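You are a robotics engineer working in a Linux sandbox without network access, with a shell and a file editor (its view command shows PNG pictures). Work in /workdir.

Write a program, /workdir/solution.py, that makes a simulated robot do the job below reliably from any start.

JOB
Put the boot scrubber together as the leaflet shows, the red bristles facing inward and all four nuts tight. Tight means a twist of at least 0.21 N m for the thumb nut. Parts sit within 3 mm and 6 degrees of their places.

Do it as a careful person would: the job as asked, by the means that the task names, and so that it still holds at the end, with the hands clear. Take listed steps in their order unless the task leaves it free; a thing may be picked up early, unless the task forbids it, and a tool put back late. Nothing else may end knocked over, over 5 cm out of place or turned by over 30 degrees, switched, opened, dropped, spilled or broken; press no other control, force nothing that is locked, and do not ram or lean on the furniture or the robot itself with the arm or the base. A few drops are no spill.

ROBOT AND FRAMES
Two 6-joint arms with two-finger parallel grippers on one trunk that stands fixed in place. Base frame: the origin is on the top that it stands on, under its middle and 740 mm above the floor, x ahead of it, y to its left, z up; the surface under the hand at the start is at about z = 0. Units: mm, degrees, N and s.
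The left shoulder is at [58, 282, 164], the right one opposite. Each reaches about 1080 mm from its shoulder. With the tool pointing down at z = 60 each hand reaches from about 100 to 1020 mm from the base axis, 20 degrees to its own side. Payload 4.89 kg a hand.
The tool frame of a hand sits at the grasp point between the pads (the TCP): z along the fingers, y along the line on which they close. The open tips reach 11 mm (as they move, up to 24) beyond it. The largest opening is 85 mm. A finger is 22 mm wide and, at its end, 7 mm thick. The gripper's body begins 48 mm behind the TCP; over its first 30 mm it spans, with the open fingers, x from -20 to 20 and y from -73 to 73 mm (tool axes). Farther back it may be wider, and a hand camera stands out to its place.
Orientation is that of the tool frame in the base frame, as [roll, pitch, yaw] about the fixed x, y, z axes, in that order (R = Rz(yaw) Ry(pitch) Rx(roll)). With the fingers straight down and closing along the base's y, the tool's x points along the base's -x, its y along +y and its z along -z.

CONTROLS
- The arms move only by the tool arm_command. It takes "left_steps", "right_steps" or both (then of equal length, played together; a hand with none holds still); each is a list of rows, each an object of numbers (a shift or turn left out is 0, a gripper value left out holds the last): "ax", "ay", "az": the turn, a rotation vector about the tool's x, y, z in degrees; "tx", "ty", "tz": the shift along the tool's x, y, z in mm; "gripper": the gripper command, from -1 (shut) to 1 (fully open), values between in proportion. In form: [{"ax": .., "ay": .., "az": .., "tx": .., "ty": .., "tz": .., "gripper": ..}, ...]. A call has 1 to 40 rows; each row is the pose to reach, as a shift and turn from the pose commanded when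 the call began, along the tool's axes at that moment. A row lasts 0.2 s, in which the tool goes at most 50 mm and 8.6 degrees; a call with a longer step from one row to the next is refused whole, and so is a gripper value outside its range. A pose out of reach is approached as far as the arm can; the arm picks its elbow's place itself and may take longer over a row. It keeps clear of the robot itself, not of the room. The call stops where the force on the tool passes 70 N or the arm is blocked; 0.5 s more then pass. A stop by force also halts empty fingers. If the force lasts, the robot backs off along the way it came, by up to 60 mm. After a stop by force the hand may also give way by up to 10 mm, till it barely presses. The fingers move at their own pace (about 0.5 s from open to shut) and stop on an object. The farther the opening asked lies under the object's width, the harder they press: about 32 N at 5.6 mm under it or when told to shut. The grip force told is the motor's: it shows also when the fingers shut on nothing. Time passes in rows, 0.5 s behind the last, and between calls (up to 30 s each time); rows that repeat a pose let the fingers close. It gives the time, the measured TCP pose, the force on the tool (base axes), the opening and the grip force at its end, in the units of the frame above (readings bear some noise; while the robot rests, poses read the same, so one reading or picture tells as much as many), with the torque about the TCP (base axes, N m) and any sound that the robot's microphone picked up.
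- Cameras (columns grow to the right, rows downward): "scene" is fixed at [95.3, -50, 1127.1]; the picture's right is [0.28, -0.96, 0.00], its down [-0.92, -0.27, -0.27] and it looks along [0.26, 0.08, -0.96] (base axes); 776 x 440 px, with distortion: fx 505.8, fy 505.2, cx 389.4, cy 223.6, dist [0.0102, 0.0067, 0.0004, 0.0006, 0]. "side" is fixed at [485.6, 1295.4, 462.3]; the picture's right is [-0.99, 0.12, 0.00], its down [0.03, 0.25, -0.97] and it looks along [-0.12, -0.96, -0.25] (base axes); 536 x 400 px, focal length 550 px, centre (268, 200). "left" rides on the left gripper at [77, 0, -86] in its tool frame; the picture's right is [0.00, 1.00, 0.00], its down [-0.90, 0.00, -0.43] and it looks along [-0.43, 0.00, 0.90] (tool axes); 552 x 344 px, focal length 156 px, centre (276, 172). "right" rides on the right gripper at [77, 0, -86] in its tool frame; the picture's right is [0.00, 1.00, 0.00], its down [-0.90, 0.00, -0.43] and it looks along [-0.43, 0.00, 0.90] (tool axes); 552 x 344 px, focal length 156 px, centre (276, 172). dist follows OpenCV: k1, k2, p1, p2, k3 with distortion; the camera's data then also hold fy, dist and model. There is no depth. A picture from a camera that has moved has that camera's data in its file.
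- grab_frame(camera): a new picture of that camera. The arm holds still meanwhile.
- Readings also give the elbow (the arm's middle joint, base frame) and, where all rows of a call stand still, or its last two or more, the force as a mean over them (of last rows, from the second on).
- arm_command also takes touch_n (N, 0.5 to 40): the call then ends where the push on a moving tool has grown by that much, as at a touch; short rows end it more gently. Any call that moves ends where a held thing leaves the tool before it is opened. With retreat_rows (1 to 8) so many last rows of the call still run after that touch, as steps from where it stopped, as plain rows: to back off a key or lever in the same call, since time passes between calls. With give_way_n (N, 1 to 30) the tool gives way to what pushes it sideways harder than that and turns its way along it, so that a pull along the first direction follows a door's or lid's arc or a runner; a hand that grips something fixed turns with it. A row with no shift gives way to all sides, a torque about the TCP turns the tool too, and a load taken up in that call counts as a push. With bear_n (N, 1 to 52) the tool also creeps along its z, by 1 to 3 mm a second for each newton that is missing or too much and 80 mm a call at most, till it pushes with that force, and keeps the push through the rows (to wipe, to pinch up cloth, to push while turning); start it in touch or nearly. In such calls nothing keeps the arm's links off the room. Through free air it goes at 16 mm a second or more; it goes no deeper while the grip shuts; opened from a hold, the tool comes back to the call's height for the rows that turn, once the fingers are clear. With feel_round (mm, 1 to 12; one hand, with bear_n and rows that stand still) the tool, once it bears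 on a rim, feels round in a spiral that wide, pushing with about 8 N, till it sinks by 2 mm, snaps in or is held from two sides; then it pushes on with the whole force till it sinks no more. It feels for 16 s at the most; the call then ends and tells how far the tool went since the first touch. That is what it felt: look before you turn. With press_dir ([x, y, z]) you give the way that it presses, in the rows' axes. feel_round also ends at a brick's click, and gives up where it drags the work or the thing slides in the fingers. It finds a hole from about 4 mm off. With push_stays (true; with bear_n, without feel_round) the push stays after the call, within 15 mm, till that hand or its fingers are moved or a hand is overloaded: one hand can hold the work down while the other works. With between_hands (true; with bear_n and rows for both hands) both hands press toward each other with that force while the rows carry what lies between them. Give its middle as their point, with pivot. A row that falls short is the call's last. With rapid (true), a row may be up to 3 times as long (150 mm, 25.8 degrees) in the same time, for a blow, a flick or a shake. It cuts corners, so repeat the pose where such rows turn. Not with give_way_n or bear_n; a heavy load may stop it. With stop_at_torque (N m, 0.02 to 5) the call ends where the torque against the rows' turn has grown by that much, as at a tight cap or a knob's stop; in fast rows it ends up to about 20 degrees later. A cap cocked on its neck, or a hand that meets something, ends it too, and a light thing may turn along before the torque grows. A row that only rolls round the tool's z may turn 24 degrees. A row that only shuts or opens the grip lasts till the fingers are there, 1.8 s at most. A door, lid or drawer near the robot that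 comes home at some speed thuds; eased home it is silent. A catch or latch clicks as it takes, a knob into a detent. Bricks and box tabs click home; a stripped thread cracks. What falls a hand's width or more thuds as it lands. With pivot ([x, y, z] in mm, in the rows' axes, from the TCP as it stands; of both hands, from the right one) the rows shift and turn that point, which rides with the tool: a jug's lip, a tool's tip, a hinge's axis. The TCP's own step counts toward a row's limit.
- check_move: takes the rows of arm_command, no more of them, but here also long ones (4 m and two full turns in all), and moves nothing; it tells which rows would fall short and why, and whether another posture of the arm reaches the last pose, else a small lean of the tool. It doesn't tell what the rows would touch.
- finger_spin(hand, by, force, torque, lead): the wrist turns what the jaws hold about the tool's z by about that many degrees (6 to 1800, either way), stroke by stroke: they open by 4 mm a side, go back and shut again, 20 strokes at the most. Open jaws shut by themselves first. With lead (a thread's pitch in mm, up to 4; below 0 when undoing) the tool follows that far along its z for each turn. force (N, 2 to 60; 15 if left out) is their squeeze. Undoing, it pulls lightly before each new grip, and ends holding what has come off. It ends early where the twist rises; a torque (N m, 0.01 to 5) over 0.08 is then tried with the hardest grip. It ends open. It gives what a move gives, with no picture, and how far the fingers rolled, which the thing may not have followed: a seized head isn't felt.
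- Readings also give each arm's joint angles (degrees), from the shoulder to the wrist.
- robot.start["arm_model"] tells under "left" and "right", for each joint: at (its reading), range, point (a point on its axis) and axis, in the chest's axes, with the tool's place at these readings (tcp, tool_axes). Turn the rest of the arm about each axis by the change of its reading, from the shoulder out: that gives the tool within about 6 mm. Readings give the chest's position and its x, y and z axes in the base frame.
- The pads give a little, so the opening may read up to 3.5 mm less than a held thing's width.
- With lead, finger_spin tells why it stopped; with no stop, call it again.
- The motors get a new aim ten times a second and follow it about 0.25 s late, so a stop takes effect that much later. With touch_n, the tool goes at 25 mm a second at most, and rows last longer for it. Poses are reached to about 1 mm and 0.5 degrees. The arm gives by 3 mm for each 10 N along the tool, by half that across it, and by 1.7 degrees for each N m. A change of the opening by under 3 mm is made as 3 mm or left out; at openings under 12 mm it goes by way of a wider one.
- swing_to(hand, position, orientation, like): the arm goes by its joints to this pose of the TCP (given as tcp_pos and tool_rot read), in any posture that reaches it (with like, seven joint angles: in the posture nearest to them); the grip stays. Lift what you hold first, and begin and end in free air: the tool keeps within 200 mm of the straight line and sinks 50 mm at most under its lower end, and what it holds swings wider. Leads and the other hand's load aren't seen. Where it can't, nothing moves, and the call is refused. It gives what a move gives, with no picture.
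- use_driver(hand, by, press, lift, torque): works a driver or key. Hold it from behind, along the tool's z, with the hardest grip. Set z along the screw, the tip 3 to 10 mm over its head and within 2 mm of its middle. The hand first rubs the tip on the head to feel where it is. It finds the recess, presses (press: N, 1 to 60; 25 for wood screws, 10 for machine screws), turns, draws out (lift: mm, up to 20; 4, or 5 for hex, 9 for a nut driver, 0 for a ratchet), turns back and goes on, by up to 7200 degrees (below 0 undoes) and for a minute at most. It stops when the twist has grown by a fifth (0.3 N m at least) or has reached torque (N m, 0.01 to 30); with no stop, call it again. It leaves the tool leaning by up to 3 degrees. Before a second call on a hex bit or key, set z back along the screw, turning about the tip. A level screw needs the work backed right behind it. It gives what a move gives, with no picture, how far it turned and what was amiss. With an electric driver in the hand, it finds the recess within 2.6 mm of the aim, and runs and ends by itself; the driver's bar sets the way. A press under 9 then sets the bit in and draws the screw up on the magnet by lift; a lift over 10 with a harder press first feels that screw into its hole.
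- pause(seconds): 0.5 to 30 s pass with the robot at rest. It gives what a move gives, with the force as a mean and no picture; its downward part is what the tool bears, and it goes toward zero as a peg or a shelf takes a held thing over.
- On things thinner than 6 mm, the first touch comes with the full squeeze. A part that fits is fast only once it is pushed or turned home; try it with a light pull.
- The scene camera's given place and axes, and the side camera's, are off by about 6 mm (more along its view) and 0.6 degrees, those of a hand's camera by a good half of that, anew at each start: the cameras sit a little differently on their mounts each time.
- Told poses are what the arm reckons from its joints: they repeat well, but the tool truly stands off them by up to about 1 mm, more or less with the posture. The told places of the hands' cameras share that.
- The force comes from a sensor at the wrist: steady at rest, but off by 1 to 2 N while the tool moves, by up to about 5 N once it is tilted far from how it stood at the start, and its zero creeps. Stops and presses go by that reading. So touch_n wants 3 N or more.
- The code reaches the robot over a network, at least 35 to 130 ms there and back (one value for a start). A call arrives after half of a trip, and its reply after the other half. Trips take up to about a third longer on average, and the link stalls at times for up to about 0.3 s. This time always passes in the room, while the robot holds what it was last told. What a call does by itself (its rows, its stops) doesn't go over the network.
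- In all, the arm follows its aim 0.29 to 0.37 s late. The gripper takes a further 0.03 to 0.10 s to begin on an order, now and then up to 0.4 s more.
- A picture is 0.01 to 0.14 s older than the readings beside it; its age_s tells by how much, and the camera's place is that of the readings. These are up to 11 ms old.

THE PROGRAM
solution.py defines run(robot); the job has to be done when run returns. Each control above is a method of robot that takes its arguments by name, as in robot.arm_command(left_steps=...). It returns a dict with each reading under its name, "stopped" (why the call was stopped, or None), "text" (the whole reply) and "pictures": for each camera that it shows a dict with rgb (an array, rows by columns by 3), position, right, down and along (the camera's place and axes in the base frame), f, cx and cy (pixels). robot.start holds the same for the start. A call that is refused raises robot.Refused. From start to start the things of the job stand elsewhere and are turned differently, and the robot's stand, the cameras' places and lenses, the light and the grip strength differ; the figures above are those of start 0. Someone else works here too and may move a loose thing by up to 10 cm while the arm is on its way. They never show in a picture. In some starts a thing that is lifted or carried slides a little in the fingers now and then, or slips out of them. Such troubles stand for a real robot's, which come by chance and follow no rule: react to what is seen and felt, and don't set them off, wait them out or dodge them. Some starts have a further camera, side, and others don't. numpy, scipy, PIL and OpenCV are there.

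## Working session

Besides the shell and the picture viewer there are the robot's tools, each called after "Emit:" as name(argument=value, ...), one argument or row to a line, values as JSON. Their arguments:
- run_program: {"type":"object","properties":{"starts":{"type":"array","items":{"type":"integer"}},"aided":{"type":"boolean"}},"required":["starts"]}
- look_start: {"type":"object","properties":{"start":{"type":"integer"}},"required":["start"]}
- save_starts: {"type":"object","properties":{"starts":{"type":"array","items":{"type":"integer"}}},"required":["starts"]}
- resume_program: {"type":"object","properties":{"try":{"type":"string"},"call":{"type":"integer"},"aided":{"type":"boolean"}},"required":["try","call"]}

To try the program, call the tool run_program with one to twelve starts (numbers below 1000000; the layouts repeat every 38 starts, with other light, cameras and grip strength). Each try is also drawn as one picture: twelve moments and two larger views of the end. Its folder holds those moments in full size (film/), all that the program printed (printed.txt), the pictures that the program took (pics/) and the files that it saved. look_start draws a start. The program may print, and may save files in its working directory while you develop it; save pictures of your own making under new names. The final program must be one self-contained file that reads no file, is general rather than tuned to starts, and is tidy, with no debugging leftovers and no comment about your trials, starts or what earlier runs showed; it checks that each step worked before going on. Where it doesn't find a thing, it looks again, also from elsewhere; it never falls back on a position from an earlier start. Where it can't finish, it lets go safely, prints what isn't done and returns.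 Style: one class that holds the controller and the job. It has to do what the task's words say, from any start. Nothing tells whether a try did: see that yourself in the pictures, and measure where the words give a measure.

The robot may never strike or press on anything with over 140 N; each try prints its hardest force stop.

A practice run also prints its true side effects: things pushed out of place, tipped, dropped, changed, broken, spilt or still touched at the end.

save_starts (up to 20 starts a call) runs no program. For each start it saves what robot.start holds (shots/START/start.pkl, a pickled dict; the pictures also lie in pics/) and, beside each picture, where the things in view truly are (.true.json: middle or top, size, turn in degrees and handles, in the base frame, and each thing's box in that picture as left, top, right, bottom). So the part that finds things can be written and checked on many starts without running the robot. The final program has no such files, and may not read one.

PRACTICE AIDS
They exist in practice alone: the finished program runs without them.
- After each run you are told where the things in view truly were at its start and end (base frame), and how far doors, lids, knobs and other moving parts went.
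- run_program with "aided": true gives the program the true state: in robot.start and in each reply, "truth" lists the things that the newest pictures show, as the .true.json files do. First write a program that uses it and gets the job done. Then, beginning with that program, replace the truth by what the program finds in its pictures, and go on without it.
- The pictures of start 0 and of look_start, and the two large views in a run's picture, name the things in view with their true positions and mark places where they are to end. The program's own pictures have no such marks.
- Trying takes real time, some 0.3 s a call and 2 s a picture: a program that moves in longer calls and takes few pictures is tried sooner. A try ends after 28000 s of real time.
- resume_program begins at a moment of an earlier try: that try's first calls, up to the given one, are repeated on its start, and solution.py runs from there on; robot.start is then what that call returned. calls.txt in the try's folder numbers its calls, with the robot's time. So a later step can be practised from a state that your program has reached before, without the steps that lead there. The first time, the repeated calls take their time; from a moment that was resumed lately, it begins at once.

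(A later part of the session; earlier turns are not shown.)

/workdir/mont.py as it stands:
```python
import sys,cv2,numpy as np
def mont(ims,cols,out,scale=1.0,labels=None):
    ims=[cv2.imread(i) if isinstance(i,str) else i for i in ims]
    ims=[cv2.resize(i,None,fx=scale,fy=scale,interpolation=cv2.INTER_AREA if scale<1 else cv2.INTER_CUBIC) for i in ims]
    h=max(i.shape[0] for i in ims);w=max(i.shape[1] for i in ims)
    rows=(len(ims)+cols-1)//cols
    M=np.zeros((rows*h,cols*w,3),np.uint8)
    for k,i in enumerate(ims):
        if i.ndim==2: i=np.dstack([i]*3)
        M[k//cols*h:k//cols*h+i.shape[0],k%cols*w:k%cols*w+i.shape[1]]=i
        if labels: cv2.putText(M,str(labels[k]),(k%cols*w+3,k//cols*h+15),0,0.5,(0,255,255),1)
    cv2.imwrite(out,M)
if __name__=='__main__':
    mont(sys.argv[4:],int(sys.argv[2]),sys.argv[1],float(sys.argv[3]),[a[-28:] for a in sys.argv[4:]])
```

Emit:
run_program(
  starts=[0],
  aided=true,
)

```text
start 0: the program ran to its end; ended at 80 s after 71 calls; force stops 0; side effects: none; picture: runs/003_start0/film.png
truly, at the start (base frame, mm): boot scrubber base middle [392.0, -10.0, 57.0], turned -83.0 degrees; sole brush middle [181.0, 128.0, 23.0], turned -109.0 degrees; sole brush middle [636.0, 327.0, 23.0], turned 155.0 degrees; sole brush middle [320.0, 425.0, 23.0], turned 118.0 degrees; mud plate middle [365.0, 242.0, 32.0], turned -63.0 degrees; side brush middle [427.0, -208.0, 18.0], turned -80.0 degrees; side brush middle [408.0, -324.0, 18.0], turned -68.0 degrees; spacer sleeve middle [543.0, 217.0, 23.0], turned 104.0 degrees; spacer sleeve middle [474.0, 272.0, 23.0], turned -42.0 degrees; spacer sleeve middle [414.0, 354.0, 23.0], turned -66.0 degrees; spacer sleeve middle [255.0, 257.0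, 23.0], turned -134.0 degrees; thumb nut middle [87.0, -144.0, 10.0], turned 69.0 degrees; thumb nut middle [576.0, -390.0, 10.0], turned 50.0 degrees; thumb nut middle [283.0, -205.0, 10.0], turned -177.0 degrees; thumb nut middle [303.0, -463.0, 10.0], turned -107.0 degrees; leaflet middle [645.0, -95.0, 133.0], turned -88.0 degrees
truly, at the end (base frame, mm): boot scrubber base middle [392.0, -10.0, 57.0], turned -83.0 degrees; sole brush middle [181.0, 128.0, 23.0], turned -109.0 degrees; sole brush middle [636.0, 327.0, 23.0], turned 155.0 degrees; sole brush middle [320.0, 425.0, 23.0], turned 118.0 degrees; mud plate middle [365.0, 242.0, 32.0], turned -63.0 degrees; side brush middle [427.0, -208.0, 18.0], turned -80.0 degrees; side brush middle [408.0, -324.0, 18.0], turned -68.0 degrees; spacer sleeve middle [543.0, 217.0, 23.0], turned 104.0 degrees; spacer sleeve middle [474.0, 272.0, 23.0], turned -42.0 degrees; spacer sleeve middle [414.0, 354.0, 23.0], turned -66.0 degrees; spacer sleeve middle [255.0, 257.0, 23.0], turned -134.0 degrees; thumb nut middle [87.0, -144.0, 10.0], turned 69.0 degrees; thumb nut middle [576.0, -390.0, 10.0], turned 50.0 degrees; thumb nut middle [283.0, -205.0, 10.0], turned -177.0 degrees; thumb nut middle [303.0, -463.0, 10.0], turned -107.0 degrees; slotted holder middle [365.0, 242.0, 12.0], turned -63.0 degrees
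1.0, 0.4, 0.5] w 85.1 0.2 []
move right [ 427.3 -208.3  200. ] err [0.  0.3 0.6] [ 0.  -0.1  0. ] None t 42.3 F [-0.4, 0.0, -0.4] w 85.1 0.0 []
move right [ 427. -208.  200.] err [0.3 0.  0.1] [-0.1 -0.   0. ] None t 45.4 F [-0.4, 0.3, 0.4] w 85.1 0.1 []
move right [ 427. -208.   90.] err [ 0.  -0.3 -0.2] [-0.   0.1  0.1] None t 46.6 F [-1.0, 0.9, 0.8] w 85.1 0.0 []
move right [ 427.  -208.3  200. ] err [-1.1 -0.2  0.3] [ 0.  -0.2 -0.1] None t 47.9 F [-1.2, -0.2, 0.4] w 85.1 0.0 []
move right [ 283. -205.  200.] err [ 0.4 -0.3  0. ] [ 0.   0.3 -0.1] None t 51.2 F [-0.7, -0.2, -0.1] w 85.1 0.0 []
move right [ 283. -205.   50.] err [ 0.9 -0.1  0.5] [-0.1  0.2  0.1] None t 52.6 F [-0.5, 0.0, 0.6] w 85.1 0.1 []
move right [ 300. -300.  300.] err [-1.3  0.1 -0.7] [ 0.2 -0.1  0. ] None t 54.5 F [0.0, 0.6, -0.5] w 85.1 0.0 []
move left [541.2 279.6 200. ] err [-0.2  0.3 -0.5] [-0.   0.1  0. ] None t 56.2 F [0.7, -0.7, -0.3] w 85.1 0.2 []
move left [365. 242. 200.] err [-0.4  0.   0.2] [-0.1 -0.3 -0. ] None t 58.0 F [0.4, 0.3, -0.4] w 85.1 0.1 []
move left [365. 242. 110.] err [ 0.3 -0.1 -0.1] [-0.   0.2  0. ] None t 59.3 F [-0.4, -0.1, 0.1] w 85.1 0.0 []
move left [365.3 241.9 200. ] err [-0.5 -0.2  0.2] [-0.  -0.1 -0. ] None t 60.6 F [-0.1, 0.1, -0.3] w 85.1 0.1 []
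move left [365. 242. 200.] err [-0.1 -0.5 -0.2] [ 0.1  0.  -0. ] None t 63.7 F [-0.5, -0.1, -0.4] w 85.1 0.0 []
move left [365. 242. 110.] err [-0.1  0.8  0.1] [0.  0.1 0.1] None t 64.7 F [0.2, -0.4, 0.1] w 85.1 0.1 []
move left [364.9 242.8 200. ] err [ 0.2 -0.1  0.4] [ 0.  -0.2 -0. ] None t 65.8 F [0.2, -0.3, -1.0] w 85.1 0.2 []
move left [474. 272. 200.] err [ 0.3 -0.7 -1.1] [ 0.   0.4 -0.2] None t 68.1 F [0.0, 0.1, -0.2] w 85.1 0.0 []
move left [474. 272.  80.] err [0.4 0.2 0.2] [ 0.  -0.  -0.2] None t 69.3 F [0.2, -0.3, -0.2] w 85.1 0.0 []
move left [474.4 272.2 200. ] err [-0.6  0.2  0.7] [-0.  -0.2  0.1] None t 70.6 F [0.3, -0.9, -0.6] w 85.1 0.0 []
move left [320. 425. 200.] err [-0.3 -0.9 -1.4] [-0.2 -0.2  0.3] None t 72.3 F [0.1, -0.3, 0.4] w 85.1 0.1 []
move left [320. 425.  90.] err [-0.8  0.9  1. ] [ 0.1  0.4 -0.1] None t 73.5 F [0.8, -0.1, 0.0] w 85.1 0.0 []
move left [319.2 425.9 200. ] err [-0.1 -0.2 -0.6] [ 0.1 -0.2  0. ] None t 75.0 F [0.4, -0.2, -0.7] w 85.1 0.0 []
move left [320. 425. 200.] err [-0.4  0.1  0.3] [-0.   0.1 -0. ] None t 78.1 F [0.3, 0.0, -0.3] w 85.1 0.1 []
move left [320. 425.  90.] err [ 0.3 -0.2  0.2] [-0.1  0.2  0.1] None t 79.4 F [0.1, -0.1, -0.2] w 85.1 0.1 []
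```

```bash
cd /workdir; ls runs/003_start0 runs/003_start0/*/; head -60 runs/003_start0/printed.txt; head -5 runs/003_start0/calls.txt
```

```text
runs/003_start0:
calls.txt
film
film.png
log.pkl
pics
printed.txt
solution.py

runs/003_start0/film/:
00_0s.png
01_6s.png
02_16s.png
03_22s.png
04_28s.png
05_38s.png
06_45s.png
07_56s.png
08_64s.png
09_69s.png
10_79s.png
11_80s.png

runs/003_start0/pics/:
000_left.json
000_left.png
000_right.json
000_right.png
000_scene.json
000_scene.png
000_side.json
000_side.png
003_right.json
003_right.png
006_right.json
006_right.png
008_right.json
008_right.png
010_right.json
010_right.png
012_right.json
012_right.png
015_right.json
015_right.png
018_right.json
018_right.png
020_right.json
020_right.png
022_right.json
022_right.png
028_right.json
028_right.png
032_right.json
032_right.png
037_right.json
037_right.png
042_right.json
042_right.png
047_right.json
047_right.png
052_right.json
052_right.png
057_right.json
057_right.png
063_left.json
063_left.png
068_left.json
068_left.png
073_left.json
073_left.png
077_left.json
077_left.png
082_left.json
082_left.png
083_scene.json
083_scene.png
084_side.json
084_side.png
move right [400. -95. 300.] err [-0.1 -0.5  0.4] [-0.  -0.1 -0.1] None t 1.7 F [0.5, -1.5, 0.5] w 85.1 0.1 []
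time: 1.7
left_tcp_pos: [541.1, 279.7, 383.0]
left_tool_rot: [-180.0, 0.0, -180.0]
left_force: [-0.2, 0.0, -0.7]
left_moment: [0.01, -0.01, -0.01]
left_gripper_width: 85.1
left_grip_force: 0.0
left_joint angles: [0.7, -1.0, 0.0, 85.7, 84.7, 90.0, 0.7]
left_elbow: [53.0, 412.9, 588.8]
right_tcp_pos: [399.9, -95.5, 300.4]
right_tool_rot: [-180.0, 38.1, 179.9]
right_force: [0.5, -1.5, 0.5]
right_moment: [0.17, 0.1, 0.12]
right_gripper_width: 85.1
right_grip_force: 0.1
right_joint angles: [38.8, -13.6, 0.0, 124.3, 142.1, 112.8, 32.4]
right_elbow: [-22.0, -477.1, 577.2]
right joints allow a turn about the tool's z of: [140.0, -200.0]
chest position: [0.1, -0.0, 163.9]
chest axes: [[1.0, -0.0001, 0.0], [0.0001, 1.0, 0.0], [0.0, 0.0, 1.0]]
dict_keys(['stopped', 'text', 'time', 'left_tcp_pos', 'left_tool_rot', 'left_force', 'left_moment', 'left_gripper_width', 'left_grip_force', 'left_joint angles', 'left_elbow', 'right_tcp_pos', 'right_tool_rot', 'right_force', 'right_moment', 'right_gripper_width', 'right_grip_force', 'right_joint angles', 'right_elbow', "right joints allow a turn about the tool's z of", 'chest position', 'chest axes', 'truth', 'pictures'])
move right [579.7 -95.  278.3] err [-0.3  0.6 -0.6] [-0.1  0.2 -0.1] None t 3.5 F [0.0, -0.7, -0.3] w 85.1 0.0 []
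taken
move right [633.3  55.  284.8] err [ 0.  -0.3  0.8] [0. 0. 0.] None t 5.8 F [0.4, -1.4, 0.8] w 85.1 0.1 []
move right [633.3 -45.  284.8] err [ 0.6  0.9 -1. ] [ 0.1 -0.1  0.1] None t 8.0 F [0.4, -1.4, 0.0] w 85.1 0.1 []
move right [ 633.3 -145.   284.8] err [-0.6  0.1  0.3] [ 0.2 -0.1  0.3] None t 9.3 F [0.6, -0.4, 0.5] w 85.1 0.1 []
move right [ 633.3 -245.   284.8] err [0.2 0.6 0.5] [-0.2  0.1 -0.1] None t 10.8 F [0.7, -1.2, -0.2] w 85.1 0.0 []
move right [592.8  55.  204.7] err [ 0.3 -1.4  0. ] [-0.2  0.1 -0.1] None t 13.8 F [0.3, -1.0, -0.4] w 85.1 0.0 []
move right [592.8 -45.  204.7] err [-0.3  0.9  0.3] [ 0.4 -0.   0. ] None t 15.9 F [0.9, -0.8, 0.5] w 85.1 0.1 []
move right [ 592.8 -145.   204.7] err [ 0.5 -0.6 -0.5] [ 0.  -0.2  0.1] None t 17.2 F [0.3, -0.6, -0.3] w 85.1 0.0 []
move right [ 592.8 -245.   204.7] err [-0.8  0.4  0.9] [ 0.  -0.2  0.1] None t 18.6 F [0.3, -0.7, 0.4] w 85.1 0.1 []
move right [400. -95. 300.] err [0.8 0.3 0.6] [-0.3 -0.2 -0.1] None t 20.5 F [0.0, -0.1, -0.4] w 85.1 0.1 []
move right [400.8 -94.7 200. ] err [-0.3  1.  -0.9] [0.2 0.3 0. ] None t 21.7 F [-0.1, 0.0, 0.1] w 85.1 0.0 []
move right [400. -10. 200.] err [ 0.4 -0.1  0.2] [-0.2  0.3  0. ] None t 22.8 F [-0.9, -0.2, 0.2] w 85.1 0.1 []
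move right [400. -10. 220.] err [-0.4  0.1  0.5] [ 0.3 -0.1 -0. ] None t 23.6 F [-0.4, -0.1, 0.0] w 85.1 0.1 []
move right [399.6  -9.9 200. ] err [-0.4 -0.1 -0.8] [-0.1 -0.   0. ] None t 24.5 F [-0.2, 0.7, 0.3] w 85.1 0.1 []
move right [400. -10. 200.] err [0.  0.2 0.5] [-0.   0.2  0. ] None t 25.4 F [0.0, 0.6, 0.3] w 85.1 0.1 []
move right [400. -10. 150.] err [ 0.7 -0.7 -0.3] [ 0.  -0.2 -0. ] None t 26.4 F [0.6, -0.8, 0.8] w 85.1 0.0 []
move right [400.7 -10.7 200. ] err [0.  0.1 0.2] [ 0.  -0.1  0. ] None t 27.6 F [-0.4, 0.6, 0.0] w 85.1 0.0 []
move right [392. -10. 200.] err [-0.4  0.6 -0.3] [0.1 0.  0.2] None t 30.6 F [-0.1, -0.2, 0.2] w 85.1 0.1 []
move right [392. -10. 150.] err [ 0.2 -0.4  0.1] [-0.   0.1 -0.1] None t 31.7 F [-0.6, -0.1, 0.3] w 85.1 0.1 []
move right [392.2 -10.4 200. ] err [-0.1  0.  -0.3] [ 0.  -0.1 -0. ] None t 32.8 F [-0.2, 0.4, 0.3] w 85.1 0.1 []
move right [340. -10. 200.] err [0.1 0.3 0.9] [ 0.  -0.1 -0.3] None t 35.9 F [-0.6, 0.5, 0.0] w 85.1 0.1 []
move right [340. -10. 140.] err [-0.3 -0.5 -0.6] [-0.   0.1 -0. ] None t 37.0 F [-0.4, 0.9, 1.1] w 85.1 0.1 []
move right [339.7 -10.5 200. ] err [-0.2  0.5  0.4] [ 0.  -0.1  0. ] None t 38.1 F [-0.5, 0.1, 0.1] w 85.1 0.1 []
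move right [ 427. -208.  200.] err [ 0.3  0.1 -0.3] [ 0.2  0.2 -0. ] None t 39.7 F [-0.4, 0.7, 0.4] w 85.1 0.0 []
move right [ 427. -208.   90.] err [ 0.3 -0.3  0. ] [-0.3 -0.1  0. ] None t 41.0 F [-1.0, 0.4, 0.5] w 85.1 0.2 []
move right [ 427.3 -208.3  200. ] err [0.  0.3 0.6] [ 0.  -0.1  0. ] None t 42.3 F [-0.4, 0.0, -0.4] w 85.1 0.0 []
move right [ 427. -208.  200.] err [0.3 0.  0.1] [-0.1 -0.   0. ] None t 45.4 F [-0.4, 0.3, 0.4] w 85.1 0.1 []
move right [ 427. -208.   90.] err [ 0.  -0.3 -0.2] [-0.   0.1  0.1] None t 46.6 F [-1.0, 0.9, 0.8] w 85.1 0.0 []
move right [ 427.  -208.3  200. ] err [-1.1 -0.2  0.3] [ 0.  -0.2 -0.1] None t 47.9 F [-1.2, -0.2, 0.4] w 85.1 0.0 []
move right [ 283. -205.  200.] err [ 0.4 -0.3  0. ] [ 0.   0.3 -0.1] None t 51.2 F [-0.7, -0.2, -0.1] w 85.1 0.0 []
move right [ 283. -205.   50.] err [ 0.9 -0.1  0.5] [-0.1  0.2  0.1] None t 52.6 F [-0.5, 0.0, 0.6] w 85.1 0.1 []
move right [ 300. -300.  300.] err [-1.3  0.1 -0.7] [ 0.2 -0.1  0. ] None t 54.5 F [0.0, 0.6, -0.5] w 85.1 0.0 []
move left [541.2 279.6 200. ] err [-0.2  0.3 -0.5] [-0.   0.1  0. ] None t 56.2 F [0.7, -0.7, -0.3] w 85.1 0.2 []
move left [365. 242. 200.] err [-0.4  0.   0.2] [-0.1 -0.3 -0. ] None t 58.0 F [0.4, 0.3, -0.4] w 85.1 0.1 []
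move left [365. 242. 110.] err [ 0.3 -0.1 -0.1] [-0.   0.2  0. ] None t 59.3 F [-0.4, -0.1, 0.1] w 85.1 0.0 []
move left [365.3 241.9 200. ] err [-0.5 -0.2  0.2] [-0.  -0.1 -0. ] None t 60.6 F [-0.1, 0.1, -0.3] w 85.1 0.1 []
move left [365. 242. 200.] err [-0.1 -0.5 -0.2] [ 0.1  0.  -0. ] None t 63.7 F [-0.5, -0.1, -0.4] w 85.1 0.0 []
1 1.7 s arm_command
2 3.5 s arm_command
3 3.5 s grab_frame
4 5.8 s arm_command
5 5.9 s grab_frame
```

View /workdir/runs/003_start0/film.png

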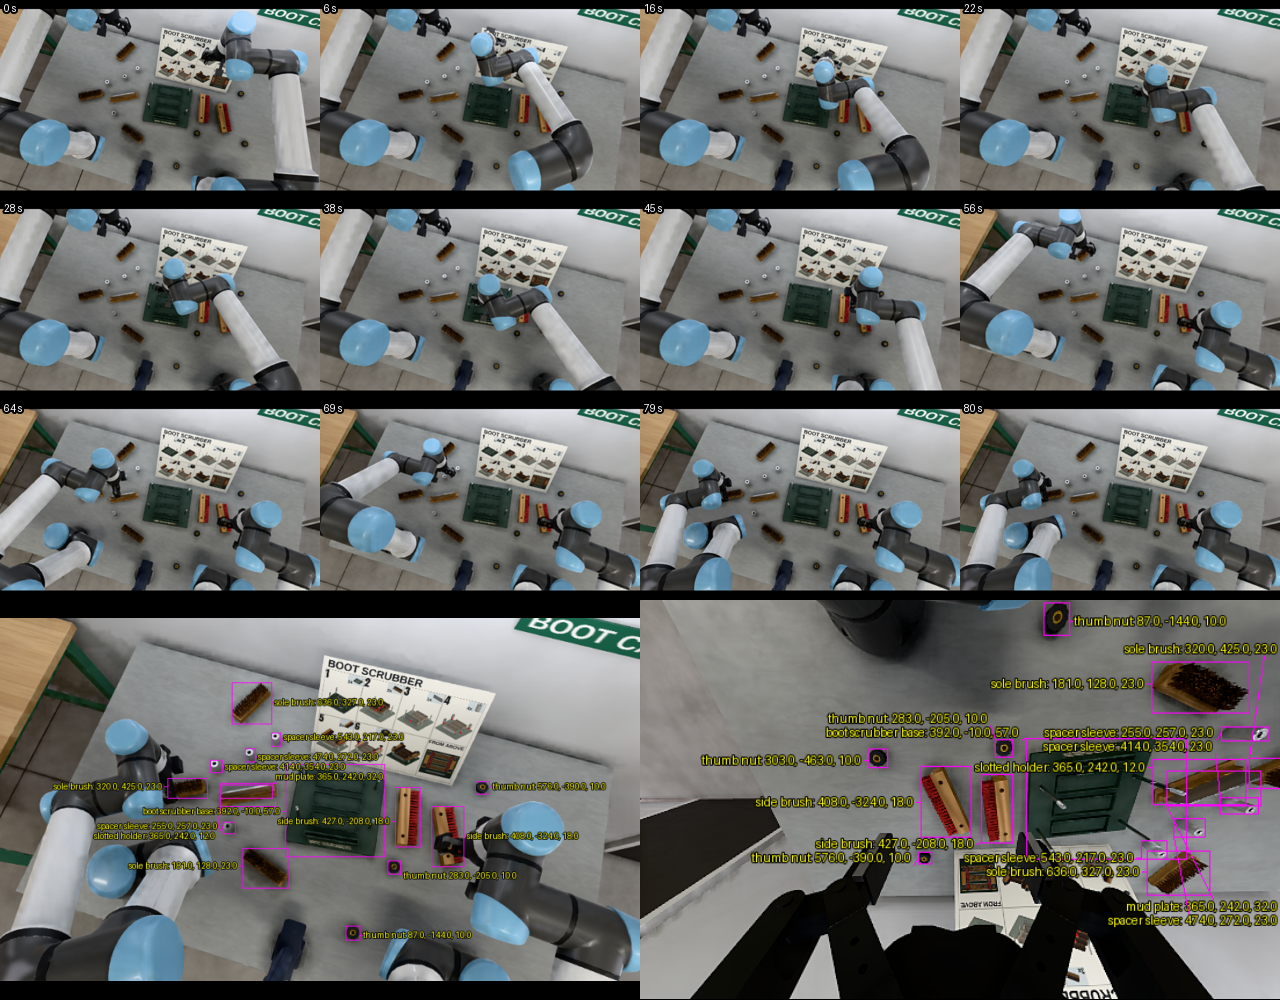

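```bash
cd /workdir; python3 -c "
from mont import *
import glob
fs=sorted(glob.glob('runs/003_start0/pics/0*_right.png'))[1:]
ims=[cv2.imread(f)[::-1,::-1][90:,110:440].copy() for f in fs[:9]]
mont(ims[1:5],2,'v/a.png',2.8)
mont(ims[5:9],2,'v/b.png',2.8)
"
```

```text
(no output)
```

View /workdir/v/a.png

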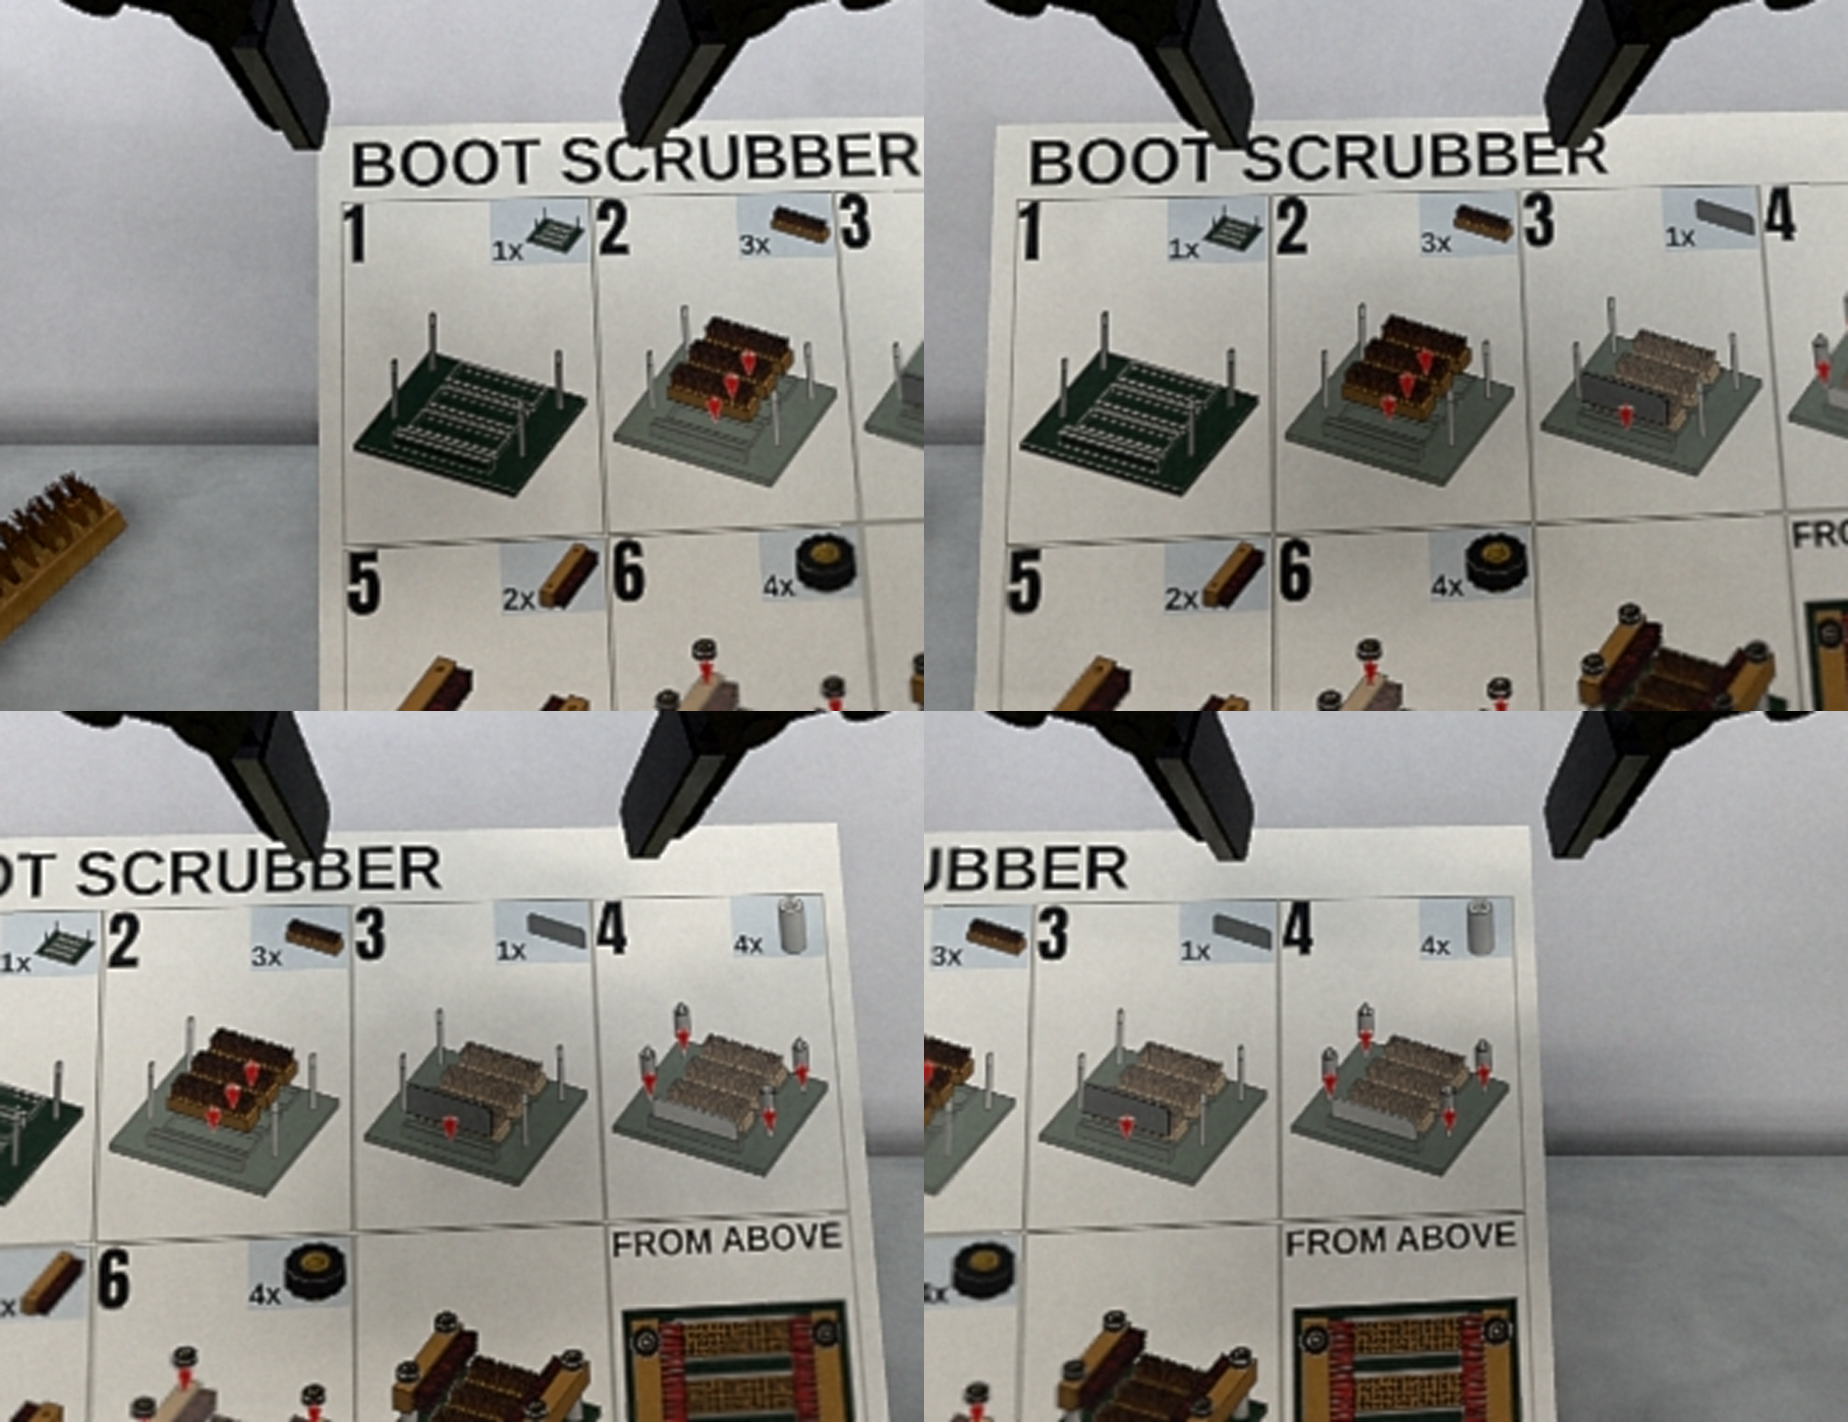

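View /workdir/v/b.png

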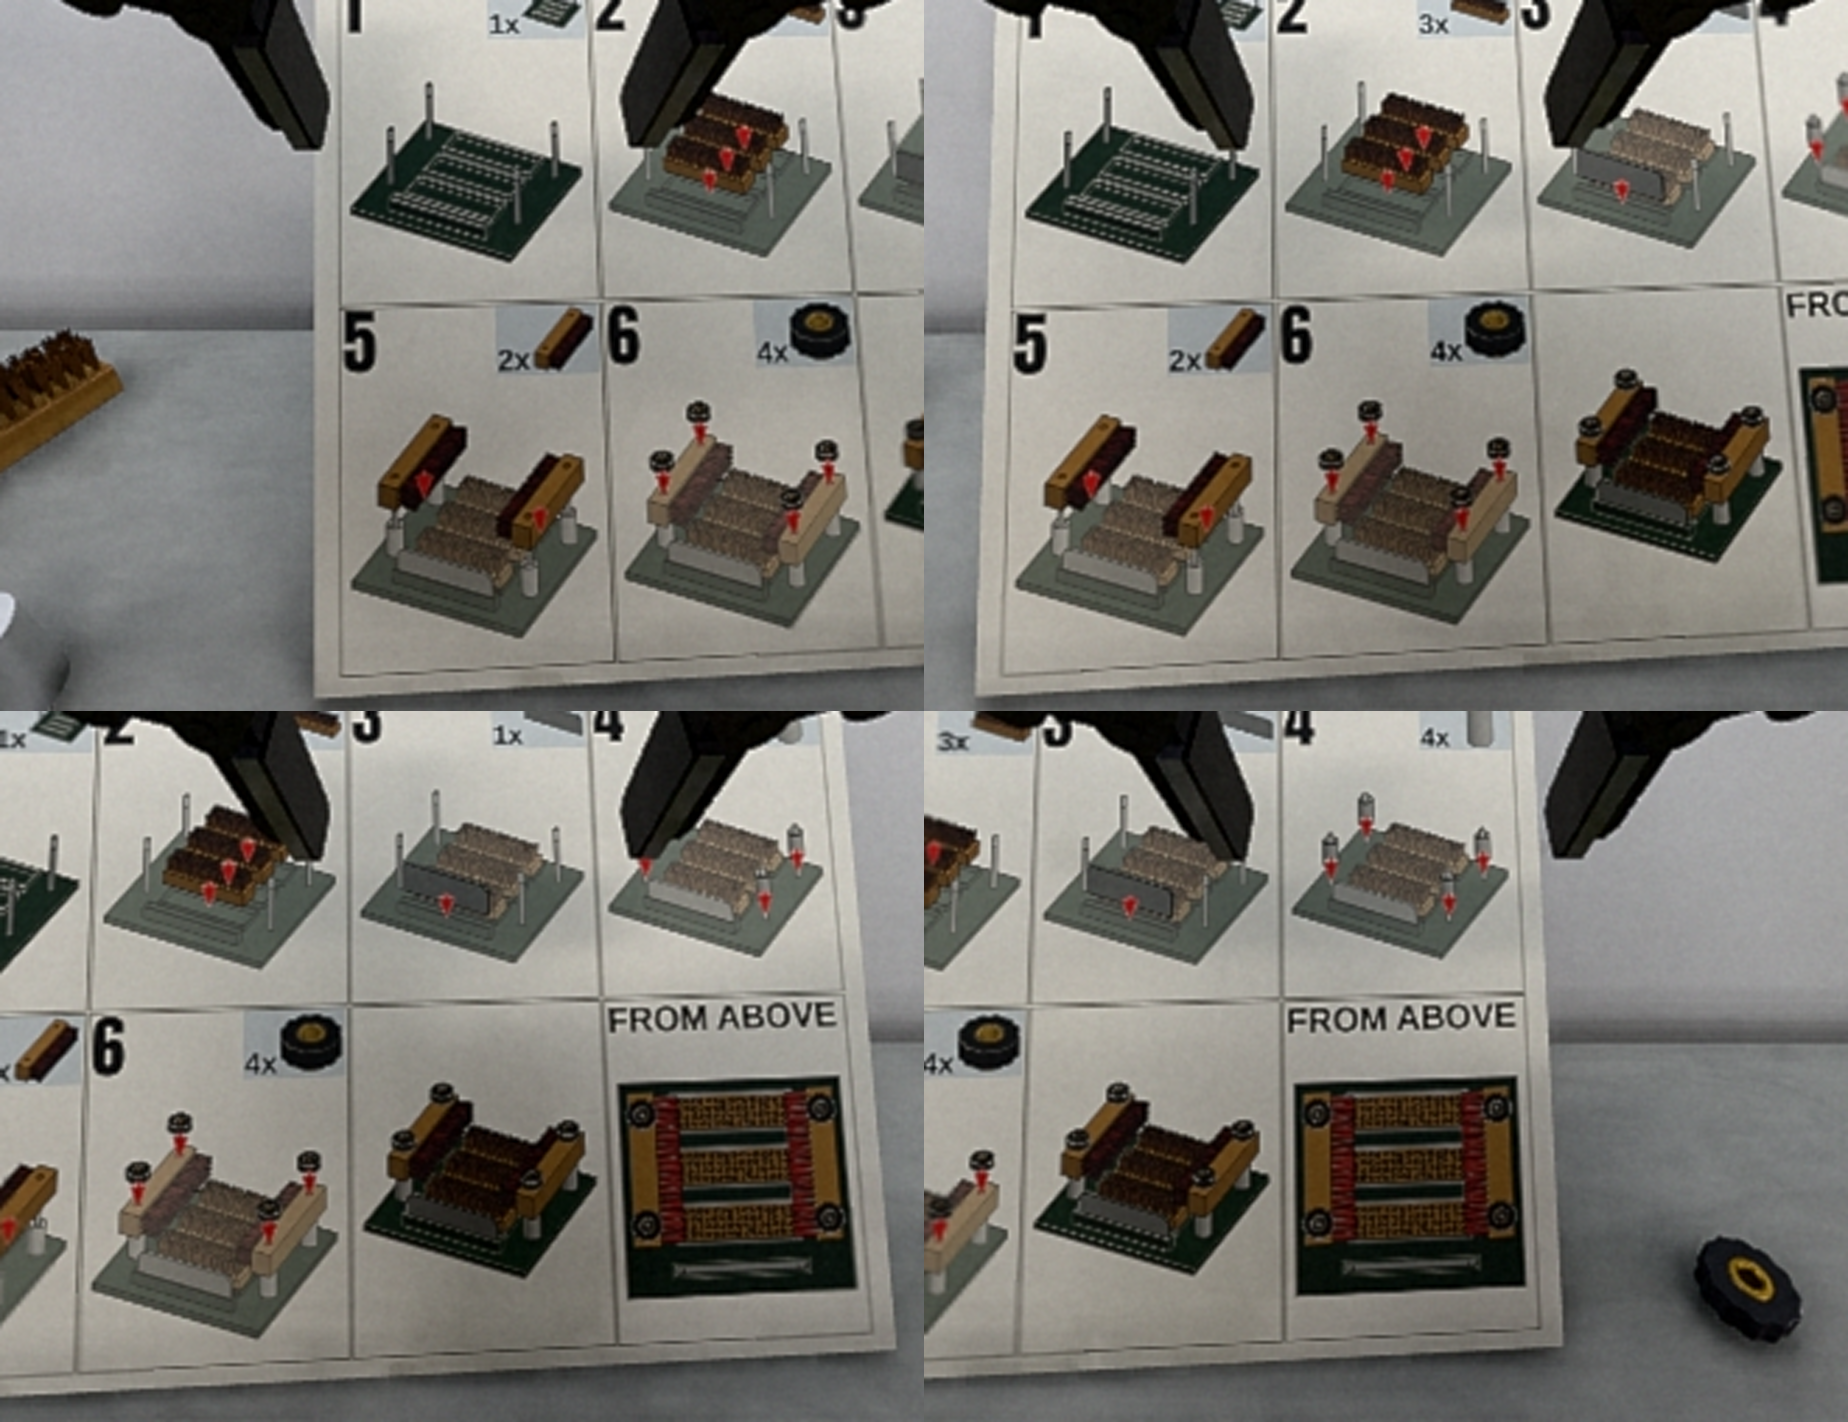

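```bash
cd /workdir; python3 -c "
from mont import *
import glob
fs=sorted(glob.glob('runs/003_start0/pics/0*_right.png'))[10:]+sorted(glob.glob('runs/003_start0/pics/0*_left.png'))[1:]
ims=[cv2.imread(f)[:270,110:440].copy() for f in fs]
mont(ims[:4],2,'v/a.png',2.8)
mont(ims[4:],3,'v/b.png',1.9)
"
```

```text
(no output)
```

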